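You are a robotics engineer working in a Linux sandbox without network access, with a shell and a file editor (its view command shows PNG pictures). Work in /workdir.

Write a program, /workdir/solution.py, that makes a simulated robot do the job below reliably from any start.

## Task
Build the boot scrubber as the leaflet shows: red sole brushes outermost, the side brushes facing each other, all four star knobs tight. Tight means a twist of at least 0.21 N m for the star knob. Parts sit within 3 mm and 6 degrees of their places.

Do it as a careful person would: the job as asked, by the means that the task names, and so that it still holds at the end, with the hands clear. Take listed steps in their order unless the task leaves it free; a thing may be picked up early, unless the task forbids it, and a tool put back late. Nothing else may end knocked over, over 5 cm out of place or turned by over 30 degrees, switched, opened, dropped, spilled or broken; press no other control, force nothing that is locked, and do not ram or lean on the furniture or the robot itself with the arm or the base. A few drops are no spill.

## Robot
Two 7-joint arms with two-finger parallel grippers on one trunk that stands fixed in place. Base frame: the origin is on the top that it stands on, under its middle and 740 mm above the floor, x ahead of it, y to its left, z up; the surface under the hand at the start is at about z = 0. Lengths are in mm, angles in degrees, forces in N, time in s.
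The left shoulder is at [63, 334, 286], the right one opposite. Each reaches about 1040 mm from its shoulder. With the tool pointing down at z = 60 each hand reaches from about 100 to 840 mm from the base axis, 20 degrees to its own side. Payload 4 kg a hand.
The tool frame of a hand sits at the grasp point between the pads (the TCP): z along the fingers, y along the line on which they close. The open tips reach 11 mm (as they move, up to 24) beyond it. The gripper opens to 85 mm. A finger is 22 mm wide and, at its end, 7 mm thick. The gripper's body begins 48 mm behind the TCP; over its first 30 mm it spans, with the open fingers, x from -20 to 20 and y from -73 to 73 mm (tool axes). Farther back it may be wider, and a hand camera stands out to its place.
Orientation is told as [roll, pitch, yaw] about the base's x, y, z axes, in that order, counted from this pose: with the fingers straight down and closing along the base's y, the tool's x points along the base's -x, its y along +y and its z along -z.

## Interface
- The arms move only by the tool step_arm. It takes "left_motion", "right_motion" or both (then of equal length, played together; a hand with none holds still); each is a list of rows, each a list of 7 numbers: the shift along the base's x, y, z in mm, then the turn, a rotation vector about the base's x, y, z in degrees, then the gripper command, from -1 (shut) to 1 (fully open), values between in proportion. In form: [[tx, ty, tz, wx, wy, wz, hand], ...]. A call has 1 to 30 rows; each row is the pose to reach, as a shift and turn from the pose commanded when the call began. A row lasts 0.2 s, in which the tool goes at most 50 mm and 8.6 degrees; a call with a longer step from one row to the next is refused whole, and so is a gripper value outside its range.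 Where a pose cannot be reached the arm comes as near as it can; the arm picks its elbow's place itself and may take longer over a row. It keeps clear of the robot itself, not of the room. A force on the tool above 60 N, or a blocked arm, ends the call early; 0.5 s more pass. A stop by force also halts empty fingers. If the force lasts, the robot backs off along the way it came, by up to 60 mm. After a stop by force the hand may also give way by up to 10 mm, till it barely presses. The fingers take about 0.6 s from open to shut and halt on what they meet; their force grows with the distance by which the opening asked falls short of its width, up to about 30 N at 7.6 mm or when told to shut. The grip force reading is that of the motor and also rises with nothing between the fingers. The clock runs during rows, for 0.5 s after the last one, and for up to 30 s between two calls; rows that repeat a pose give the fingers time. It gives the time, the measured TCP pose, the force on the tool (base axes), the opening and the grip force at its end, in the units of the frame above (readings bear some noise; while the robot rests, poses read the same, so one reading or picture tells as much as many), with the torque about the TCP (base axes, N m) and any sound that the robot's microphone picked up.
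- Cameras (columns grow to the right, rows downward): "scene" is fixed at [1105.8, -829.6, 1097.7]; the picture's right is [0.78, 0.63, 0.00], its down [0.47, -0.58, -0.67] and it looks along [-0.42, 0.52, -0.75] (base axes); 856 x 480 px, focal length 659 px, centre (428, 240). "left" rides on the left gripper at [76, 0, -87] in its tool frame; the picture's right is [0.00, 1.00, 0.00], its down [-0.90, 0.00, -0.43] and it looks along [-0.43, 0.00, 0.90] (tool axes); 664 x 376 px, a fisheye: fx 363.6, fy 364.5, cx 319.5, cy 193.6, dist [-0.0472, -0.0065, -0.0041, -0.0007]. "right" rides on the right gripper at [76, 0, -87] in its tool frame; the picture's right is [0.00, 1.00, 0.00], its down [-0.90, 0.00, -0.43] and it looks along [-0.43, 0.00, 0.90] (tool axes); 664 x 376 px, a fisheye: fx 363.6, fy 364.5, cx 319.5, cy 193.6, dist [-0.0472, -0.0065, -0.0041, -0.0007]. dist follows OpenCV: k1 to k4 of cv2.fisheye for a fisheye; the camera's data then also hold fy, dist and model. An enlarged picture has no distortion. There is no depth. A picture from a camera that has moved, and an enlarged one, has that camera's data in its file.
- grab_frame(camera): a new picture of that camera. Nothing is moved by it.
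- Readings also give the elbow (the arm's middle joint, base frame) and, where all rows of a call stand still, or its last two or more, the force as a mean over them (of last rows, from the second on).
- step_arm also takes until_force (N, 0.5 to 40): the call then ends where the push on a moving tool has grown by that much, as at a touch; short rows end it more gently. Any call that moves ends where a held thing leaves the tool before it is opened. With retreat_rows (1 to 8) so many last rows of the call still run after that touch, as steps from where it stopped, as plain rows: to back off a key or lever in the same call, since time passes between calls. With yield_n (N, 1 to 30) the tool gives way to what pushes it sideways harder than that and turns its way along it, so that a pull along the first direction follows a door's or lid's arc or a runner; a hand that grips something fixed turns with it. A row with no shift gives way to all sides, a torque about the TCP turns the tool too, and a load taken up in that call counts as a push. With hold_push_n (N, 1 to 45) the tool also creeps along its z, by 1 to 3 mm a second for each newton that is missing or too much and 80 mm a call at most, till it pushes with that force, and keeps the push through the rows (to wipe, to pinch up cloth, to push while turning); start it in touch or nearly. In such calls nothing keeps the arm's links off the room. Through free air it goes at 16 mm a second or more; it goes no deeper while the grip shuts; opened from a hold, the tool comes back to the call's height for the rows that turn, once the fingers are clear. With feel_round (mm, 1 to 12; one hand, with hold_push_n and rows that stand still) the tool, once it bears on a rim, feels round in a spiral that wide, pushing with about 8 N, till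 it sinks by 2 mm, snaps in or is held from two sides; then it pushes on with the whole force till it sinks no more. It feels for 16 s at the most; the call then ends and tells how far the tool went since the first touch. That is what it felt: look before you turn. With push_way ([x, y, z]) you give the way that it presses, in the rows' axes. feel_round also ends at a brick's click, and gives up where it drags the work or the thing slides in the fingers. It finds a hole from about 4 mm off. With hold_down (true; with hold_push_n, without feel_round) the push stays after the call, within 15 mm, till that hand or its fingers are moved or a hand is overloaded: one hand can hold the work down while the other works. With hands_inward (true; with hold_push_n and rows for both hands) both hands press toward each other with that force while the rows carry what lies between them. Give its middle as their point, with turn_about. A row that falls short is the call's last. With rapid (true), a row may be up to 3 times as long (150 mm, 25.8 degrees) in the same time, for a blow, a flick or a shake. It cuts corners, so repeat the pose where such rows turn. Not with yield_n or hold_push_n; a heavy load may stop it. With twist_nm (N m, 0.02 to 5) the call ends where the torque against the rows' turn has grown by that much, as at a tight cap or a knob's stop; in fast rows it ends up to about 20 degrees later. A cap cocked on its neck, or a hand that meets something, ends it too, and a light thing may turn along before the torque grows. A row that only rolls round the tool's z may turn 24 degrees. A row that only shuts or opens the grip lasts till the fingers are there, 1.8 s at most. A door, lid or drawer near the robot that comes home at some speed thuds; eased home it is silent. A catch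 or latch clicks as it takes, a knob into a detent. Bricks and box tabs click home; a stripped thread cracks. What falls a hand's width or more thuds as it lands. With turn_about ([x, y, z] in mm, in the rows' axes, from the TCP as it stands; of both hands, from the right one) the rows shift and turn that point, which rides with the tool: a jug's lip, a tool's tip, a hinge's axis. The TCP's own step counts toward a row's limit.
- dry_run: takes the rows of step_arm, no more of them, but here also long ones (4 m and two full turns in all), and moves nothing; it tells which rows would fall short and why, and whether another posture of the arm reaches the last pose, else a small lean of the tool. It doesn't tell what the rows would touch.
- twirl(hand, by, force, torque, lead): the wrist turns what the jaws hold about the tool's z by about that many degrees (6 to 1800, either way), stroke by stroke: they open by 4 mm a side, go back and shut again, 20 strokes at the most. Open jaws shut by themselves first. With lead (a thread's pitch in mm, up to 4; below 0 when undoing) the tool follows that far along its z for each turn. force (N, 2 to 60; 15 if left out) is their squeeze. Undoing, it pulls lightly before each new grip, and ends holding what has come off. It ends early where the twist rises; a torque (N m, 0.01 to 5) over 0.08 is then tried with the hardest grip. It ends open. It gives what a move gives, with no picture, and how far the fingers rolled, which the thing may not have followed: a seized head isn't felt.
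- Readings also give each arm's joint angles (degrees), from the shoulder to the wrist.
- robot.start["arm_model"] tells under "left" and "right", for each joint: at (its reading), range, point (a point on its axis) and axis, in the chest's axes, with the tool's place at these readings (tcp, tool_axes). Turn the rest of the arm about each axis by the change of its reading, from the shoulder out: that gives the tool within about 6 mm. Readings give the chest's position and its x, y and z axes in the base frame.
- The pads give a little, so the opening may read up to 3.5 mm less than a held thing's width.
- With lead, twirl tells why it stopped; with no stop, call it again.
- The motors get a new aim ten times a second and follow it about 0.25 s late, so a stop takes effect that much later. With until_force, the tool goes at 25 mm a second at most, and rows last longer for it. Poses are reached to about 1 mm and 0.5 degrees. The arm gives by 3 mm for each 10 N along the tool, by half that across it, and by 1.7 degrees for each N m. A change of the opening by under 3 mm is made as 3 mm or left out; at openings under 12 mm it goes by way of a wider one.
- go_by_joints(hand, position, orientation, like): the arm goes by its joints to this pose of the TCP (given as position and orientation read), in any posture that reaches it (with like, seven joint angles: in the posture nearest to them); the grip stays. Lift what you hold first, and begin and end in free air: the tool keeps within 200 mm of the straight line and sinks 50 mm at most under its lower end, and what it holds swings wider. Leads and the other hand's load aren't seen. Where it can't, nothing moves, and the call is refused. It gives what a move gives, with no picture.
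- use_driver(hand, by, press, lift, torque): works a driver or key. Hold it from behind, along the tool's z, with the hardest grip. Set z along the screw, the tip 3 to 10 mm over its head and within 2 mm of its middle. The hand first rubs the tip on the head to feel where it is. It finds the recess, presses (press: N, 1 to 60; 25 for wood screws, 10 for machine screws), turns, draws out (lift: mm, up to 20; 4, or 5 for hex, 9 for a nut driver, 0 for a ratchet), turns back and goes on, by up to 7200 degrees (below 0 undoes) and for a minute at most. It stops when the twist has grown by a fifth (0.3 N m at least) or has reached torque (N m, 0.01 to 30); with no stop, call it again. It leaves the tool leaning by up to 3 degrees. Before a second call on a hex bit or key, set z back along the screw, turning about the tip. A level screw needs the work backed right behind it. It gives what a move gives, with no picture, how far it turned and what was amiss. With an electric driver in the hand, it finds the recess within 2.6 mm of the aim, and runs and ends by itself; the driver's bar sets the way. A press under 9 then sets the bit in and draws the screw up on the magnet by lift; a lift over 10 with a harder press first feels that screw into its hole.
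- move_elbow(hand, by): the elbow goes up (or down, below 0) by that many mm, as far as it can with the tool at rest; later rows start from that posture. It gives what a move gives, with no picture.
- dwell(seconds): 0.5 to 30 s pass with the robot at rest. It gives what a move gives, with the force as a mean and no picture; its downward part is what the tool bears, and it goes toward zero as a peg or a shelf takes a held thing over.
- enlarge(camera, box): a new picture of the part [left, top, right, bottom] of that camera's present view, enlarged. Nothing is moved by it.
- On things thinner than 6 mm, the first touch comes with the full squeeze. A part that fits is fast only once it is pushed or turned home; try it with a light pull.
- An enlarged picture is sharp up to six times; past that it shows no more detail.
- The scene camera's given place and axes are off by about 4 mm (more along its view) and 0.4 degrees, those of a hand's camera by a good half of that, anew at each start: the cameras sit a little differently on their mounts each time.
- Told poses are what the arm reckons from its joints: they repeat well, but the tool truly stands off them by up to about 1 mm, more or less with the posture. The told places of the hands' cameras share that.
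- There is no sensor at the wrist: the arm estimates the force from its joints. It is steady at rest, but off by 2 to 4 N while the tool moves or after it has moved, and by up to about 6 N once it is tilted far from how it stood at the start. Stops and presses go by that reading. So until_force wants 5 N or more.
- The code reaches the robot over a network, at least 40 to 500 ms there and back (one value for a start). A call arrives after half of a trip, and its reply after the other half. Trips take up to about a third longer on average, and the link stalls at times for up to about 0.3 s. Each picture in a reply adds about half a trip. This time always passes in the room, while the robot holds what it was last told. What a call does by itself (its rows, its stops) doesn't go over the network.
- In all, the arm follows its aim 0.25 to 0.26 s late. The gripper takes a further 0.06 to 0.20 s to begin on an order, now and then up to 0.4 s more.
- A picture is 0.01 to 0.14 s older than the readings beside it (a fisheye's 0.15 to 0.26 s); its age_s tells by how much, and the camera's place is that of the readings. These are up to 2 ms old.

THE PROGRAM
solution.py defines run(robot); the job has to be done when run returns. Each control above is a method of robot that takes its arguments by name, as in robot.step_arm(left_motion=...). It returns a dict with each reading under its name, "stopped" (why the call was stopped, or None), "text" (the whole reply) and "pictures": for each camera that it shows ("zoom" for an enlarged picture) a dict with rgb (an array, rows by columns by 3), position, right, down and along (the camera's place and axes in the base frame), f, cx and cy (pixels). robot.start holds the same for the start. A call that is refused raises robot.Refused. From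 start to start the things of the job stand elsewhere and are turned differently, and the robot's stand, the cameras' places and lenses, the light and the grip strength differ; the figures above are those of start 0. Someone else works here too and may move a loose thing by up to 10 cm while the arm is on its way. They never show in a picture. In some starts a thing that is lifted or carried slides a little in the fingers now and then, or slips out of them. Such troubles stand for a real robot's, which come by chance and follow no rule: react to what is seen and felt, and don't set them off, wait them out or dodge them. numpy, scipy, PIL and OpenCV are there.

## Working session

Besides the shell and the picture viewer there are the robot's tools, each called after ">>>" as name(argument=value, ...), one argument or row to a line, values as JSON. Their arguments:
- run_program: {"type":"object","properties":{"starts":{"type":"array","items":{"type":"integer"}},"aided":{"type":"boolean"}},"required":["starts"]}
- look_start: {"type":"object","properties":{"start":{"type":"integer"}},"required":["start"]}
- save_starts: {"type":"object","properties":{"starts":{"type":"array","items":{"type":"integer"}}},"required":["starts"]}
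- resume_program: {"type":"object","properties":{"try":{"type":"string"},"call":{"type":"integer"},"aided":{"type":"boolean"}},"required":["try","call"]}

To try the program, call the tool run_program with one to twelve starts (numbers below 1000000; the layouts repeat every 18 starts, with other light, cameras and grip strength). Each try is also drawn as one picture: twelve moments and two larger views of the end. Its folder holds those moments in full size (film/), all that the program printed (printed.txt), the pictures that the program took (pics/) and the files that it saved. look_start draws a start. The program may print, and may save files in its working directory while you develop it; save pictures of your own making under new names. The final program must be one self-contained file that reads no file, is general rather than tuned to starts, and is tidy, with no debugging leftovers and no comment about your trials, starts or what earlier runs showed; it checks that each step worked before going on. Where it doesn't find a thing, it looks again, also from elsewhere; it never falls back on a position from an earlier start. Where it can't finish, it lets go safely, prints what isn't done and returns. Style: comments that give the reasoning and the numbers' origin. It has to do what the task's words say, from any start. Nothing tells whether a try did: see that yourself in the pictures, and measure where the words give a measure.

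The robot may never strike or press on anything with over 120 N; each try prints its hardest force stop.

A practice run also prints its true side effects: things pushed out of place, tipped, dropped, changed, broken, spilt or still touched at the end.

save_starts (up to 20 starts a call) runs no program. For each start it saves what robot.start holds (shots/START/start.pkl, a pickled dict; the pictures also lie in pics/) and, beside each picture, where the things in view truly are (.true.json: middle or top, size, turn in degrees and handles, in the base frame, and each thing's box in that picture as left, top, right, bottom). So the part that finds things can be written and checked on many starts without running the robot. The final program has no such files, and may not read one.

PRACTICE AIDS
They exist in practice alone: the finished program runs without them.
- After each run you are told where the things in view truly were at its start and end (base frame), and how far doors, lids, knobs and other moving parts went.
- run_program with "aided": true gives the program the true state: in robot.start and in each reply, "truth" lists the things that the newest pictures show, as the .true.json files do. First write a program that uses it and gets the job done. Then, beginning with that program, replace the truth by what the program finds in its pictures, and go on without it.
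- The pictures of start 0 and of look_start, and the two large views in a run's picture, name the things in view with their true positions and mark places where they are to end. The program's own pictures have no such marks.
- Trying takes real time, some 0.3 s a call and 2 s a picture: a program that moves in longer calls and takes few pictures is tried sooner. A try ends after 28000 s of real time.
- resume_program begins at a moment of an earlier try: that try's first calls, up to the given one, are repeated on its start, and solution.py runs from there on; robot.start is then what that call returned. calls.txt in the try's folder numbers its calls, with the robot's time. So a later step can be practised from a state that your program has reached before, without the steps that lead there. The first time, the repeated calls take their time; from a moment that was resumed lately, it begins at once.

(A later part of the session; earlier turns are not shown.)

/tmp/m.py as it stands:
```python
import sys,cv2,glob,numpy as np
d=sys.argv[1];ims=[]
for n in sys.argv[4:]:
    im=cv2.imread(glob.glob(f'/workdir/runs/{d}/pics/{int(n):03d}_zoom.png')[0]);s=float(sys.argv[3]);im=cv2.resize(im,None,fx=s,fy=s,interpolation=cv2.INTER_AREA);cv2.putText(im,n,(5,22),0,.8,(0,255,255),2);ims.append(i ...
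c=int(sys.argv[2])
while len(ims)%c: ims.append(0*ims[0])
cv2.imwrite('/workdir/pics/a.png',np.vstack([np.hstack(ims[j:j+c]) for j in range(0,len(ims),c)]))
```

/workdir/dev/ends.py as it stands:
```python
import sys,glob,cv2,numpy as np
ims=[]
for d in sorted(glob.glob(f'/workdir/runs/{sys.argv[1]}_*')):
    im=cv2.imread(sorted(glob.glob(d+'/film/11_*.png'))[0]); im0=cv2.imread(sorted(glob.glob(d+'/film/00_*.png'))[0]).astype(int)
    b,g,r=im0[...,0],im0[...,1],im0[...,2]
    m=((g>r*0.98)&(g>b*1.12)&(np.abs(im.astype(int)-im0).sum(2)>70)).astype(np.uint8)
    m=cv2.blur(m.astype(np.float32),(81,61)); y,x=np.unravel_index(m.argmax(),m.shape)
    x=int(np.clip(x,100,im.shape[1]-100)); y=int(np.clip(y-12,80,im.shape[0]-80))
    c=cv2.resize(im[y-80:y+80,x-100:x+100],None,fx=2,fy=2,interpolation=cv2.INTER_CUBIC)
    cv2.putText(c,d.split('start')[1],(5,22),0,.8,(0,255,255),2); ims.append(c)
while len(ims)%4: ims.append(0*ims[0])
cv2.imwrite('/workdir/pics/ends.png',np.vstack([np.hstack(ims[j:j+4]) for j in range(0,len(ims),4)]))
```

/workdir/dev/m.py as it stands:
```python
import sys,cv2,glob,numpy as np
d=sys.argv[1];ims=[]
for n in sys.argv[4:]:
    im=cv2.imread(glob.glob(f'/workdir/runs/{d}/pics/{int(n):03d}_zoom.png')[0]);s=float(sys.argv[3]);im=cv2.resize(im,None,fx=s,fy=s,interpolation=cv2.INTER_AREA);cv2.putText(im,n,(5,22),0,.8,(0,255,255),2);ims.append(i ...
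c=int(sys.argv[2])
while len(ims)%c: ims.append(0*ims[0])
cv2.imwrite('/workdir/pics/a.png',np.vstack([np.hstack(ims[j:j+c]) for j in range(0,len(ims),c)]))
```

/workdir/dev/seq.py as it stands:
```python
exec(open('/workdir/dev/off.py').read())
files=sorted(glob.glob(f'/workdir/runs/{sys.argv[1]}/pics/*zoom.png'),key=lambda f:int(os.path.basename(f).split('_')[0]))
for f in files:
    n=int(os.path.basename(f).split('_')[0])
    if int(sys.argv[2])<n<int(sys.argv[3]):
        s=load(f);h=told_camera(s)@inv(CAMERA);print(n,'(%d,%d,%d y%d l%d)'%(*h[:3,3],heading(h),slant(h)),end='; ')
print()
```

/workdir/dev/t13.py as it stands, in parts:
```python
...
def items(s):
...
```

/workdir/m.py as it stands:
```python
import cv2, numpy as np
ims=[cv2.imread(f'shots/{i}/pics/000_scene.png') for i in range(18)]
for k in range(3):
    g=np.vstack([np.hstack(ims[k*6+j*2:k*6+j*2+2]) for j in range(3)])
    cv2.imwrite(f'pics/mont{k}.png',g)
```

```bash
cd /workdir; md5sum solution.py keep/solution_053.py; python3 dev/ends.py 053; python3 dev/seq.py 053_start168 0 330; grep -n "" runs/053_start168/calls.txt | sed -n '118,150p' | cut -c1-150
```

```text
ef607ff480893688469af18436835fe1  solution.py
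ef607ff480893688469af18436835fe1  keep/solution_053.py
12 (468,37,269 y89 l25); 21 (465,24,218 y270 l5); 26 (573,-35,218 y269 l25); 30 (354,-39,218 y270 l25); 35 (433,-107,219 y179 l25); 39 (434,94,218 y179 l25); 42 (510,-6,216 y179 l0); 47 (466,-51,215 y90 l0); 56 (465,-36,220 y90 l4); 60 (355,25,219 y89 l25); 65 (574,24,218 y89 l25); 70 (433,-104,219 y180 l25); 73 (435,94,218 y179 l25); 77 (511,-6,216 y179 l0); 82 (465,39,215 y269 l0); 90 (440,-375,309 y269 l25); 94 (493,-317,137 y269 l25); 97 (493,-283,86 y273 l25); 101 (493,-283,33 y273 l25); 105 (465,-7,189 y265 l25); 109 (535,-7,65 y265 l25); 112 (535,-6,39 y265 l26); 115 (535,-6,37 y265 l25); 120 (534,-42,141 y270 l25); 124 (435,-320,137 y269 l25); 127 (435,-287,86 y273 l25); 131 (435,-287,33 y273 l25); 135 (465,-7,188 y265 l25); 139 (487,-4,65 y265 l25); 142 (488,-4,40 y265 l25); 144 (488,-4,38 y265 l25); 150 (488,-39,141 y269 l25); 153 (609,-309,137 y269 l25); 156 (609,-274,86 y273 l25); 160 (609,-275,33 y273 l25); 167 (465,-36,268 y269 l25); 170 (442,-35,141 y270 l25); 173 (442,-2,145 y270 l10); 178 (439,-375,308 y269 l25); 186 (491,363,308 y89 l25); 194 (466,-37,308 y269 l25); 199 (428,-516,308 y269 l25); 207 (501,503,308 y89 l25); 215 (292,-324,308 y270 l25); 223 (338,335,308 y90 l25); 231 (465,-36,268 y269 l25); 234 (442,-34,141 y269 l25); 238 (441,-2,145 y270 l9); 242 (439,-375,308 y270 l25); 250 (491,363,308 y90 l25); 258 (465,-36,308 y269 l25); 262 (429,-514,309 y269 l25); 270 (501,503,308 y89 l25); 278 (293,-324,309 y269 l25); 285 (338,335,308 y89 l25); 293 (465,-37,268 y269 l25); 296 (442,-34,141 y269 l25); 299 (442,-2,144 y269 l10); 303 (439,-374,307 y269 l25); 311 (490,364,308 y89 l25); 318 (464,-36,308 y269 l25); 323 (428,-515,308 y269 l25); 
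118:118 192.9 s step_arm
119:119 193.1 s enlarge
120:120 194.7 s step_arm
121:121 196.8 s step_arm
122:122 198.3 s step_arm
123:123 199.6 s step_arm
124:124 199.8 s enlarge
125:125 203.2 s step_arm
126:126 205.2 s step_arm
127:127 205.6 s enlarge
128:128 207.2 s step_arm
129:129 208.7 s step_arm
130:130 208.8 s enlarge
131:131 212.1 s step_arm
132:132 213.6 s step_arm
133:133 213.8 s enlarge
134:134 215.3 s step_arm
135:135 217.7 s step_arm
136:136 219.0 s step_arm
137:137 220.4 s step_arm
138:138 221.7 s step_arm
139:139 221.9 s enlarge
140:140 226.5 s step_arm
141:141 227.8 s step_arm
142:142 227.9 s enlarge
143:143 229.6 s step_arm
144:144 230.9 s step_arm
145:145 231.1 s enlarge
146:146 234.3 s step_arm
147:147 235.2 s step_arm
148:148 236.5 s step_arm
149:149 236.7 s enlarge
150:150 247.5 s step_arm
```

View /workdir/pics/ends.png

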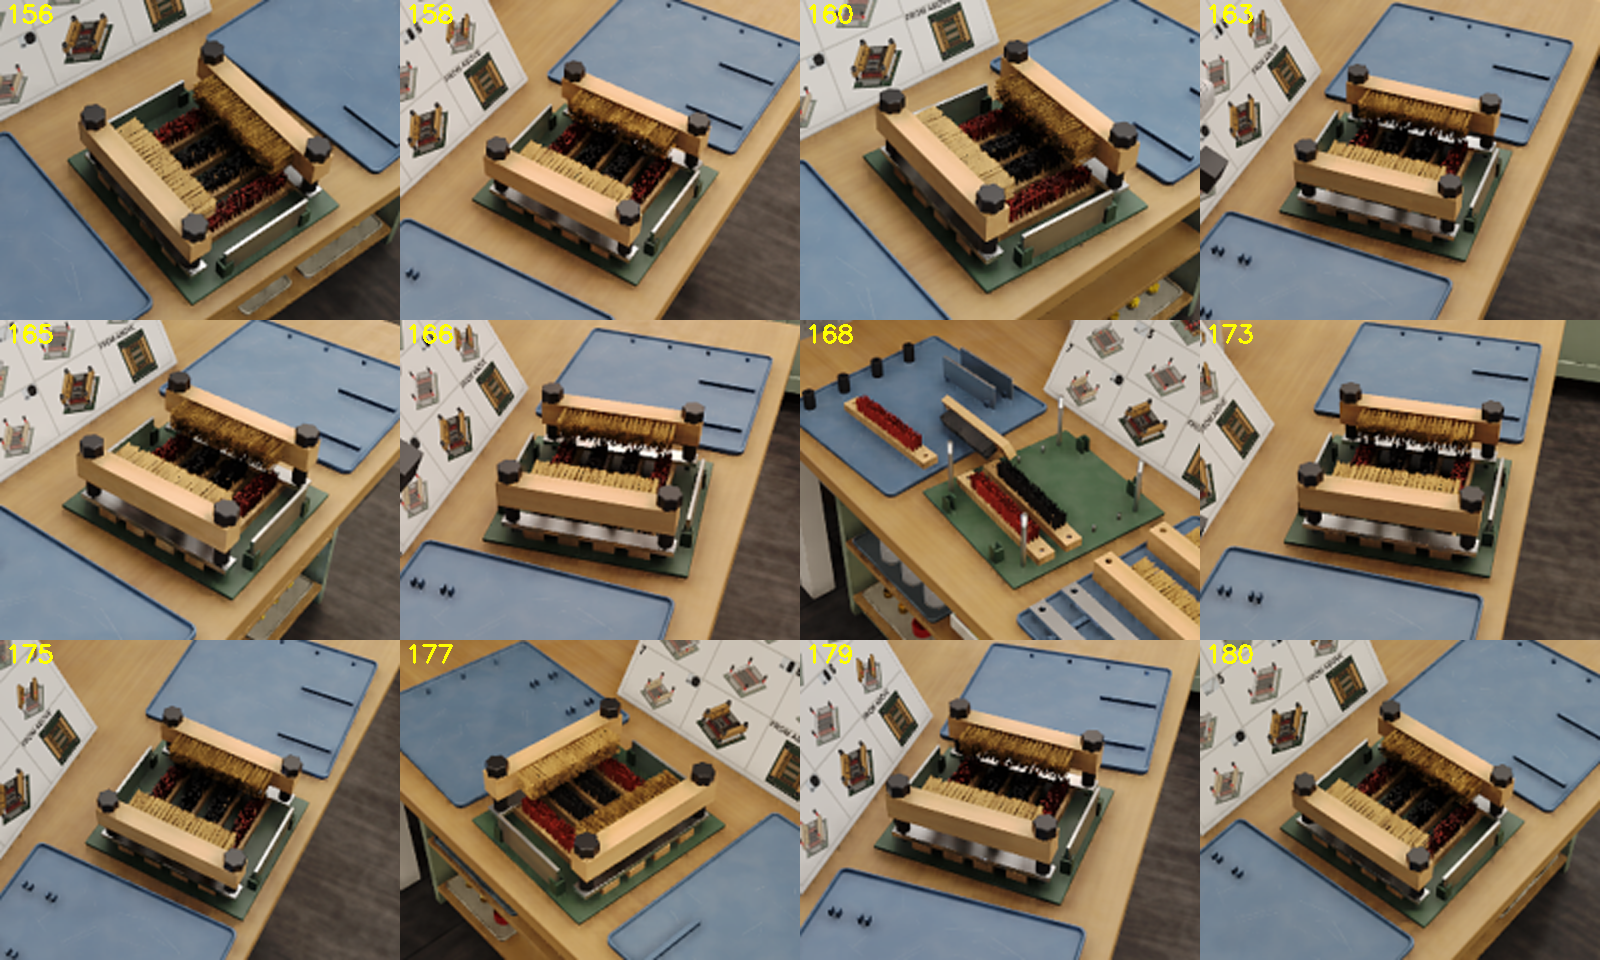

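View /workdir/runs/053_start168/film.png

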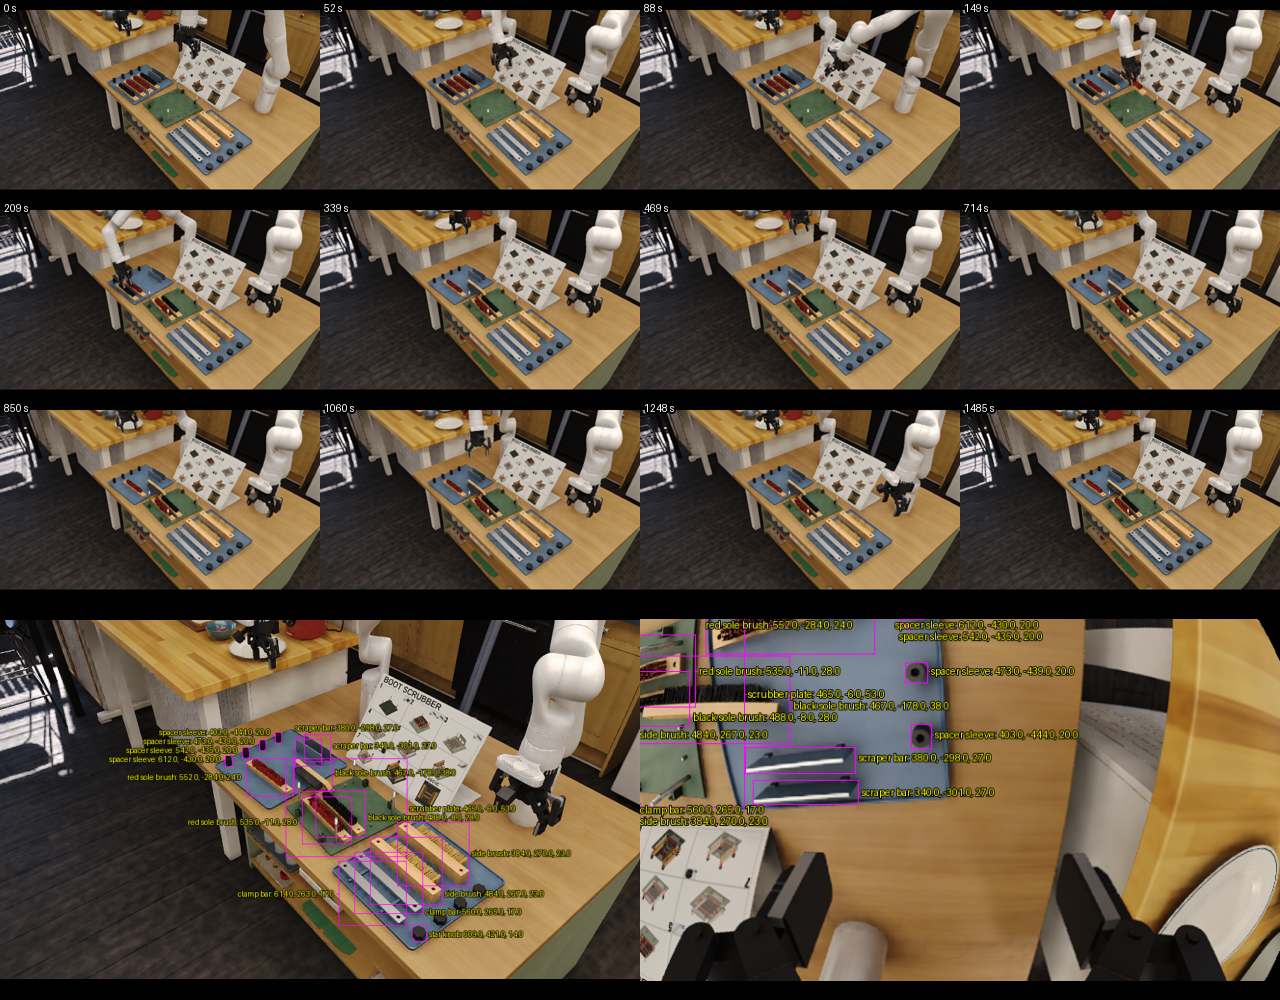

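```bash
cd /workdir; python3 dev/m.py 053_start168 2 0.8 160 167 178 194; grep -l "no .* brush is to be had" runs/*/printed.txt; for f in runs/0[2-5]*/printed.txt; do grep -H "left the tool\|slipped from" $f; done | cut -c1-130 | awk -F: '{print $1, $2}' | sort | uniq | wc -l
```

```text
runs/016_start31/printed.txt
runs/053_start168/printed.txt
29
```

View /workdir/pics/a.png

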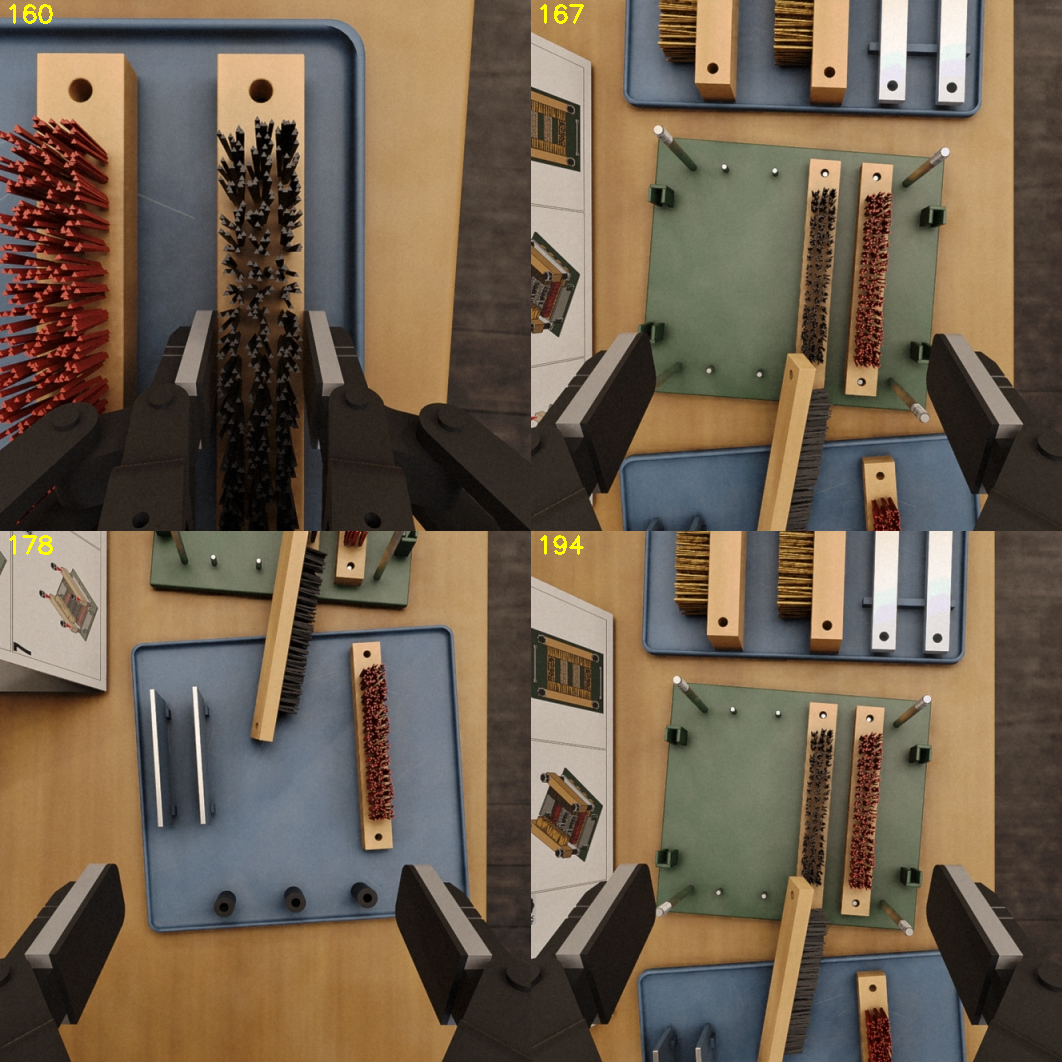

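```bash
cd /workdir; for f in runs/0[1-5]*/printed.txt; do grep -H "left the tool\|slipped from" $f; done | sed -e 's#runs/##; s#/printed.txt##; s/ of 18.*//' | sort -u | tr '\n' ';'; echo; cat runs/016_start31/printed.txt | cut -c1-140 | head -8
cat > /tmp/chk.py <<'E'
import numpy as np
# plate(x,y,turn); sole r,b,b,r ; scrapers; clamps; sides; sleeves; knob   (x,y,z,turn)
R={
156:((524,-17,90),[(593,-16,28,90),(500,-16,28,90),(546,-16,28,90),(454,-16,28,90)],[(400,-17,31,90),(647,-16,31,90)],[(523,76,27,180),(524,-110,27,180)],[(524,-93,79,0),(523,60,79,-180)],[(623,-109),(423,77),(624,76),(424,-110)],(624,-110)),
158:((504,50,89),[(435,52,28,89),(482,50,28,89),(527,49,28,89),(573,49,28,89)],[(382,52,31,89),(628,48,31,89)],[(507,142,27,179),(504,-44,27,179)],[(502,-27,79,-1),(506,127,79,179)],[(606,140),(407,144),(602,-45),(403,-42)],(606,141)),
160:((513,-9,85),[(444,-2,28,85),(491,-7,28,85),(536,-10,28,85),(582,-15,28,85)],[(391,3,31,85),(636,-20,31,85)],[(521,84,27,175),(506,-102,27,175)],[(520,68,79,175),(507,-85,79,-5)],[(620,75),(421,93),(604,-110),(405,-93)],(405,-93)),
163:((496,-4,92),[(426,-6,28,92),(473,-4,28,92),(519,-3,28,92),(564,-2,28,92)],[(619,-1,31,92),(373,-7,31,92)],[(492,88,27,-178),(500,-97,27,-178)],[(499,-81,79,2),(493,72,79,-178)],[(593,91),(392,85),(599,-93),(399,-101)],(599,-94)),
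165:((570,40,91),[(502,40,28,91),(547,40,28,90),(593,40,28,91),(639,41,28,90)],[(447,38,31,91),(693,41,31,91)],[(568,133,27,-179),(572,-54,27,-180)],[(570,-37,79,1),(569,117,79,-179)],[(668,134),(468,132),(671,-53),(471,-54)],(471,-54)),
166:((491,-10,95),[(560,-4,28,95),(468,-12,28,95),(514,-8,28,95),(422,-16,28,95)],[(613,0,31,95),(368,-21,31,95)],[(482,82,27,-175),(499,-103,27,-175)],[(484,66,79,-175),(496,-87,79,5)],[(582,91),(383,74),(598,-94),(399,-112)],(399,-112)),
173:((513,34,92),[(582,36,28,91),(491,33,28,92),(536,35,28,92),(444,32,28,92)],[(390,30,31,92),(636,38,31,92)],[(511,126,27,-178),(517,-59,27,-179)],[(511,110,79,-178),(515,-43,79,2)],[(610,130),(410,124),(616,-56),(416,-63)],(610,130)),
175:((570,-53,89),[(500,-51,28,89),(546,-52,28,89),(592,-53,28,89),(638,-54,28,89)],[(447,-52,31,89),(693,-55,31,89)],[(571,40,27,179),(569,-146,27,179)],[(569,-129,79,-1),(570,24,79,179)],[(469,-144),(669,-147),(470,42),(671,39)],(668,-147)),
177:((559,-12,88),[(490,-10,28,88),(582,-13,28,88),(536,-11,28,88),(628,-14,28,88)],[(682,-16,31,88),(437,-8,31,88)],[(562,80,27,178),(557,-106,27,178)],[(557,-89,79,-2),(562,64,79,178)],[(662,77),(462,84),(657,-108),(457,-102)],(456,-102)),
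179:((576,-8,86),[(507,-3,28,86),(553,-6,28,86),(598,-10,28,86),(644,-12,28,86)],[(453,1,31,86),(698,-17,31,86)],[(570,-101,27,176),(582,84,27,176)],[(571,-85,79,-4),(581,69,79,176)],[(482,91),(682,78),(670,-108),(470,-95)],(669,-108)),
180:((537,-66,91),[(469,-67,28,91),(515,-67,28,91),(561,-66,28,91),(606,-65,28,91)],[(415,-67,31,91),(661,-66,31,91)],[(539,-160,27,-179),(535,26,27,-179)],[(539,-143,79,1),(537,10,79,-179)],[(636,27),(436,26),(639,-158),(439,-161)],(636,28))}
for s,(P,so,sc,cl,si,sl,k) in R.items():
    a=np.radians(P[2]-90);M=np.array([[np.cos(a),np.sin(a)],[-np.sin(a),np.cos(a)]])
    it=[(so[0],(69,0)),(so[1],(23,0)),(so[2],(23,0)),(so[3],(69,0))]+[(p,(123,0)) for p in sc]+[(p,(0,93)) for p in cl]+[(p,(0,76.5)) for p in si]+[(p,(100,93)) for p in sl+[k]]
    d=[np.linalg.norm(np.abs(M@(np.array(p[:2])-P[:2]))-q) for p,q in it]
    t=[abs((p[3]-P[2]+45)%90-45) for p,q in it if len(p)==4]
    print(s,'max off %.1f mm, max turn %d deg'%(max(d),max(t)))
E
python3 /tmp/chk.py
```

```text
012_start7:12: the left hand ended 294 mm short (stopped in row 4 (left hand): the held thing left the tool; the commanded pose is now the measured one);012_start7:2: the black sole brush has slipped from the fingers;015_start17:7: the left hand ended 264 mm short (stopped in row 5 (left hand): the held thing left the tool; the commanded pose is now the measured one);016_start18:17: the left hand ended 136 mm short (stopped in row 4 (left hand): the held thing left the tool; the commanded pose is now the measured one);016_start18:17: the right hand ended 159 mm short (stopped in row 3 (right hand): the held thing left the tool; the commanded pose is now the measured one);016_start18:17: the right hand ended 44 mm short (stopped in row 7 (right hand): the held thing left the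 tool; the commanded pose is now the measured one);016_start20:3: the right hand ended 281 mm short (stopped in row 4 (right hand): the held thing left the tool; the commanded pose is now the measured one);016_start20:4: the right hand ended 38 mm short (stopped in row 1 (right hand): the held thing left the tool; the commanded pose is now the measured one);016_start25:12: the left hand ended 243 mm short (stopped in row 6 (left hand): the held thing left the tool; the commanded pose is now the measured one);016_start25:17: the left hand ended 92 mm short (stopped in row 5 (left hand): the held thing left the tool; the commanded pose is now the measured one);016_start25:Stopped: the right hand ended 220 mm short (stopped in row 5 (right hand): the held thing left the tool; the commanded pose is now the measured one).;016_start27:17: the right hand ended 12 mm short (stopped in row 2 (right hand): the held thing left the tool; the commanded pose is now the measured one);016_start35:3: the red sole brush has slipped from the fingers;017_start25:2: the right hand ended 286 mm short (stopped in row 4 (right hand): the held thing left the tool; the commanded pose is now the measured one);018_start42:7: the left hand could not lift (stopped in row 4 (left hand): the held thing left the tool; the commanded pose is now the measured one);018_start44:7: the left hand could not lift (stopped in row 4 (left hand): the held thing left the tool; the commanded pose is now the measured one);019_start51:Part 6;024_start46:Part 8;024_start74:Part 14;025_start76:Part 7;025_start82:Part 7;025_start84:Part 4;025_start86:Part 1;025_start87:Part 8;025_start88:Part 8;028_start107:Part 2;028_start107:Part 4;029_start112:Part 3;029_start113:Part 7;029_start115:Part 5;029_start122:Part 2;041_start128:Part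 5;041_start130:Part 7;042_start128:Part 17;043_start136:Part 6;043_start137:Part 14;047_start102:drop 1 try 0 the right hand ended 171 mm short (stopped in row 4 (right hand): the held thing left the tool; the commanded pose is now the measured one);049_start149:Part 14;049_start150:Part 4;049_start152:Part 5;049_start152:Part 6;049_start153:Part 7;049_start162:Part 13;049_start164:Part 1;053_start168:Part 3;053_start175:Part 17;
3: no red sole brush is to be had
3: no red sole brush is to be had
9: the spacer sleeve isn't seen in its seat
17: the left hand ended 356 mm short (None)
17: the star knob has slid in the fingers
17: the right hand ended 9 mm short (None)
17: the right hand ended 15 mm short (stopped in row 1 (right hand): the arm was blocked; the commanded pose is now the measured one)
17: the right hand ended 11 mm short (None)
156 max off 1.4 mm, max turn 0 deg
158 max off 1.9 mm, max turn 0 deg
160 max off 1.4 mm, max turn 0 deg
163 max off 1.5 mm, max turn 0 deg
165 max off 1.9 mm, max turn 1 deg
166 max off 1.8 mm, max turn 0 deg
173 max off 1.6 mm, max turn 1 deg
175 max off 1.7 mm, max turn 0 deg
177 max off 1.6 mm, max turn 0 deg
179 max off 1.2 mm, max turn 0 deg
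180 max off 2.4 mm, max turn 0 deg
```

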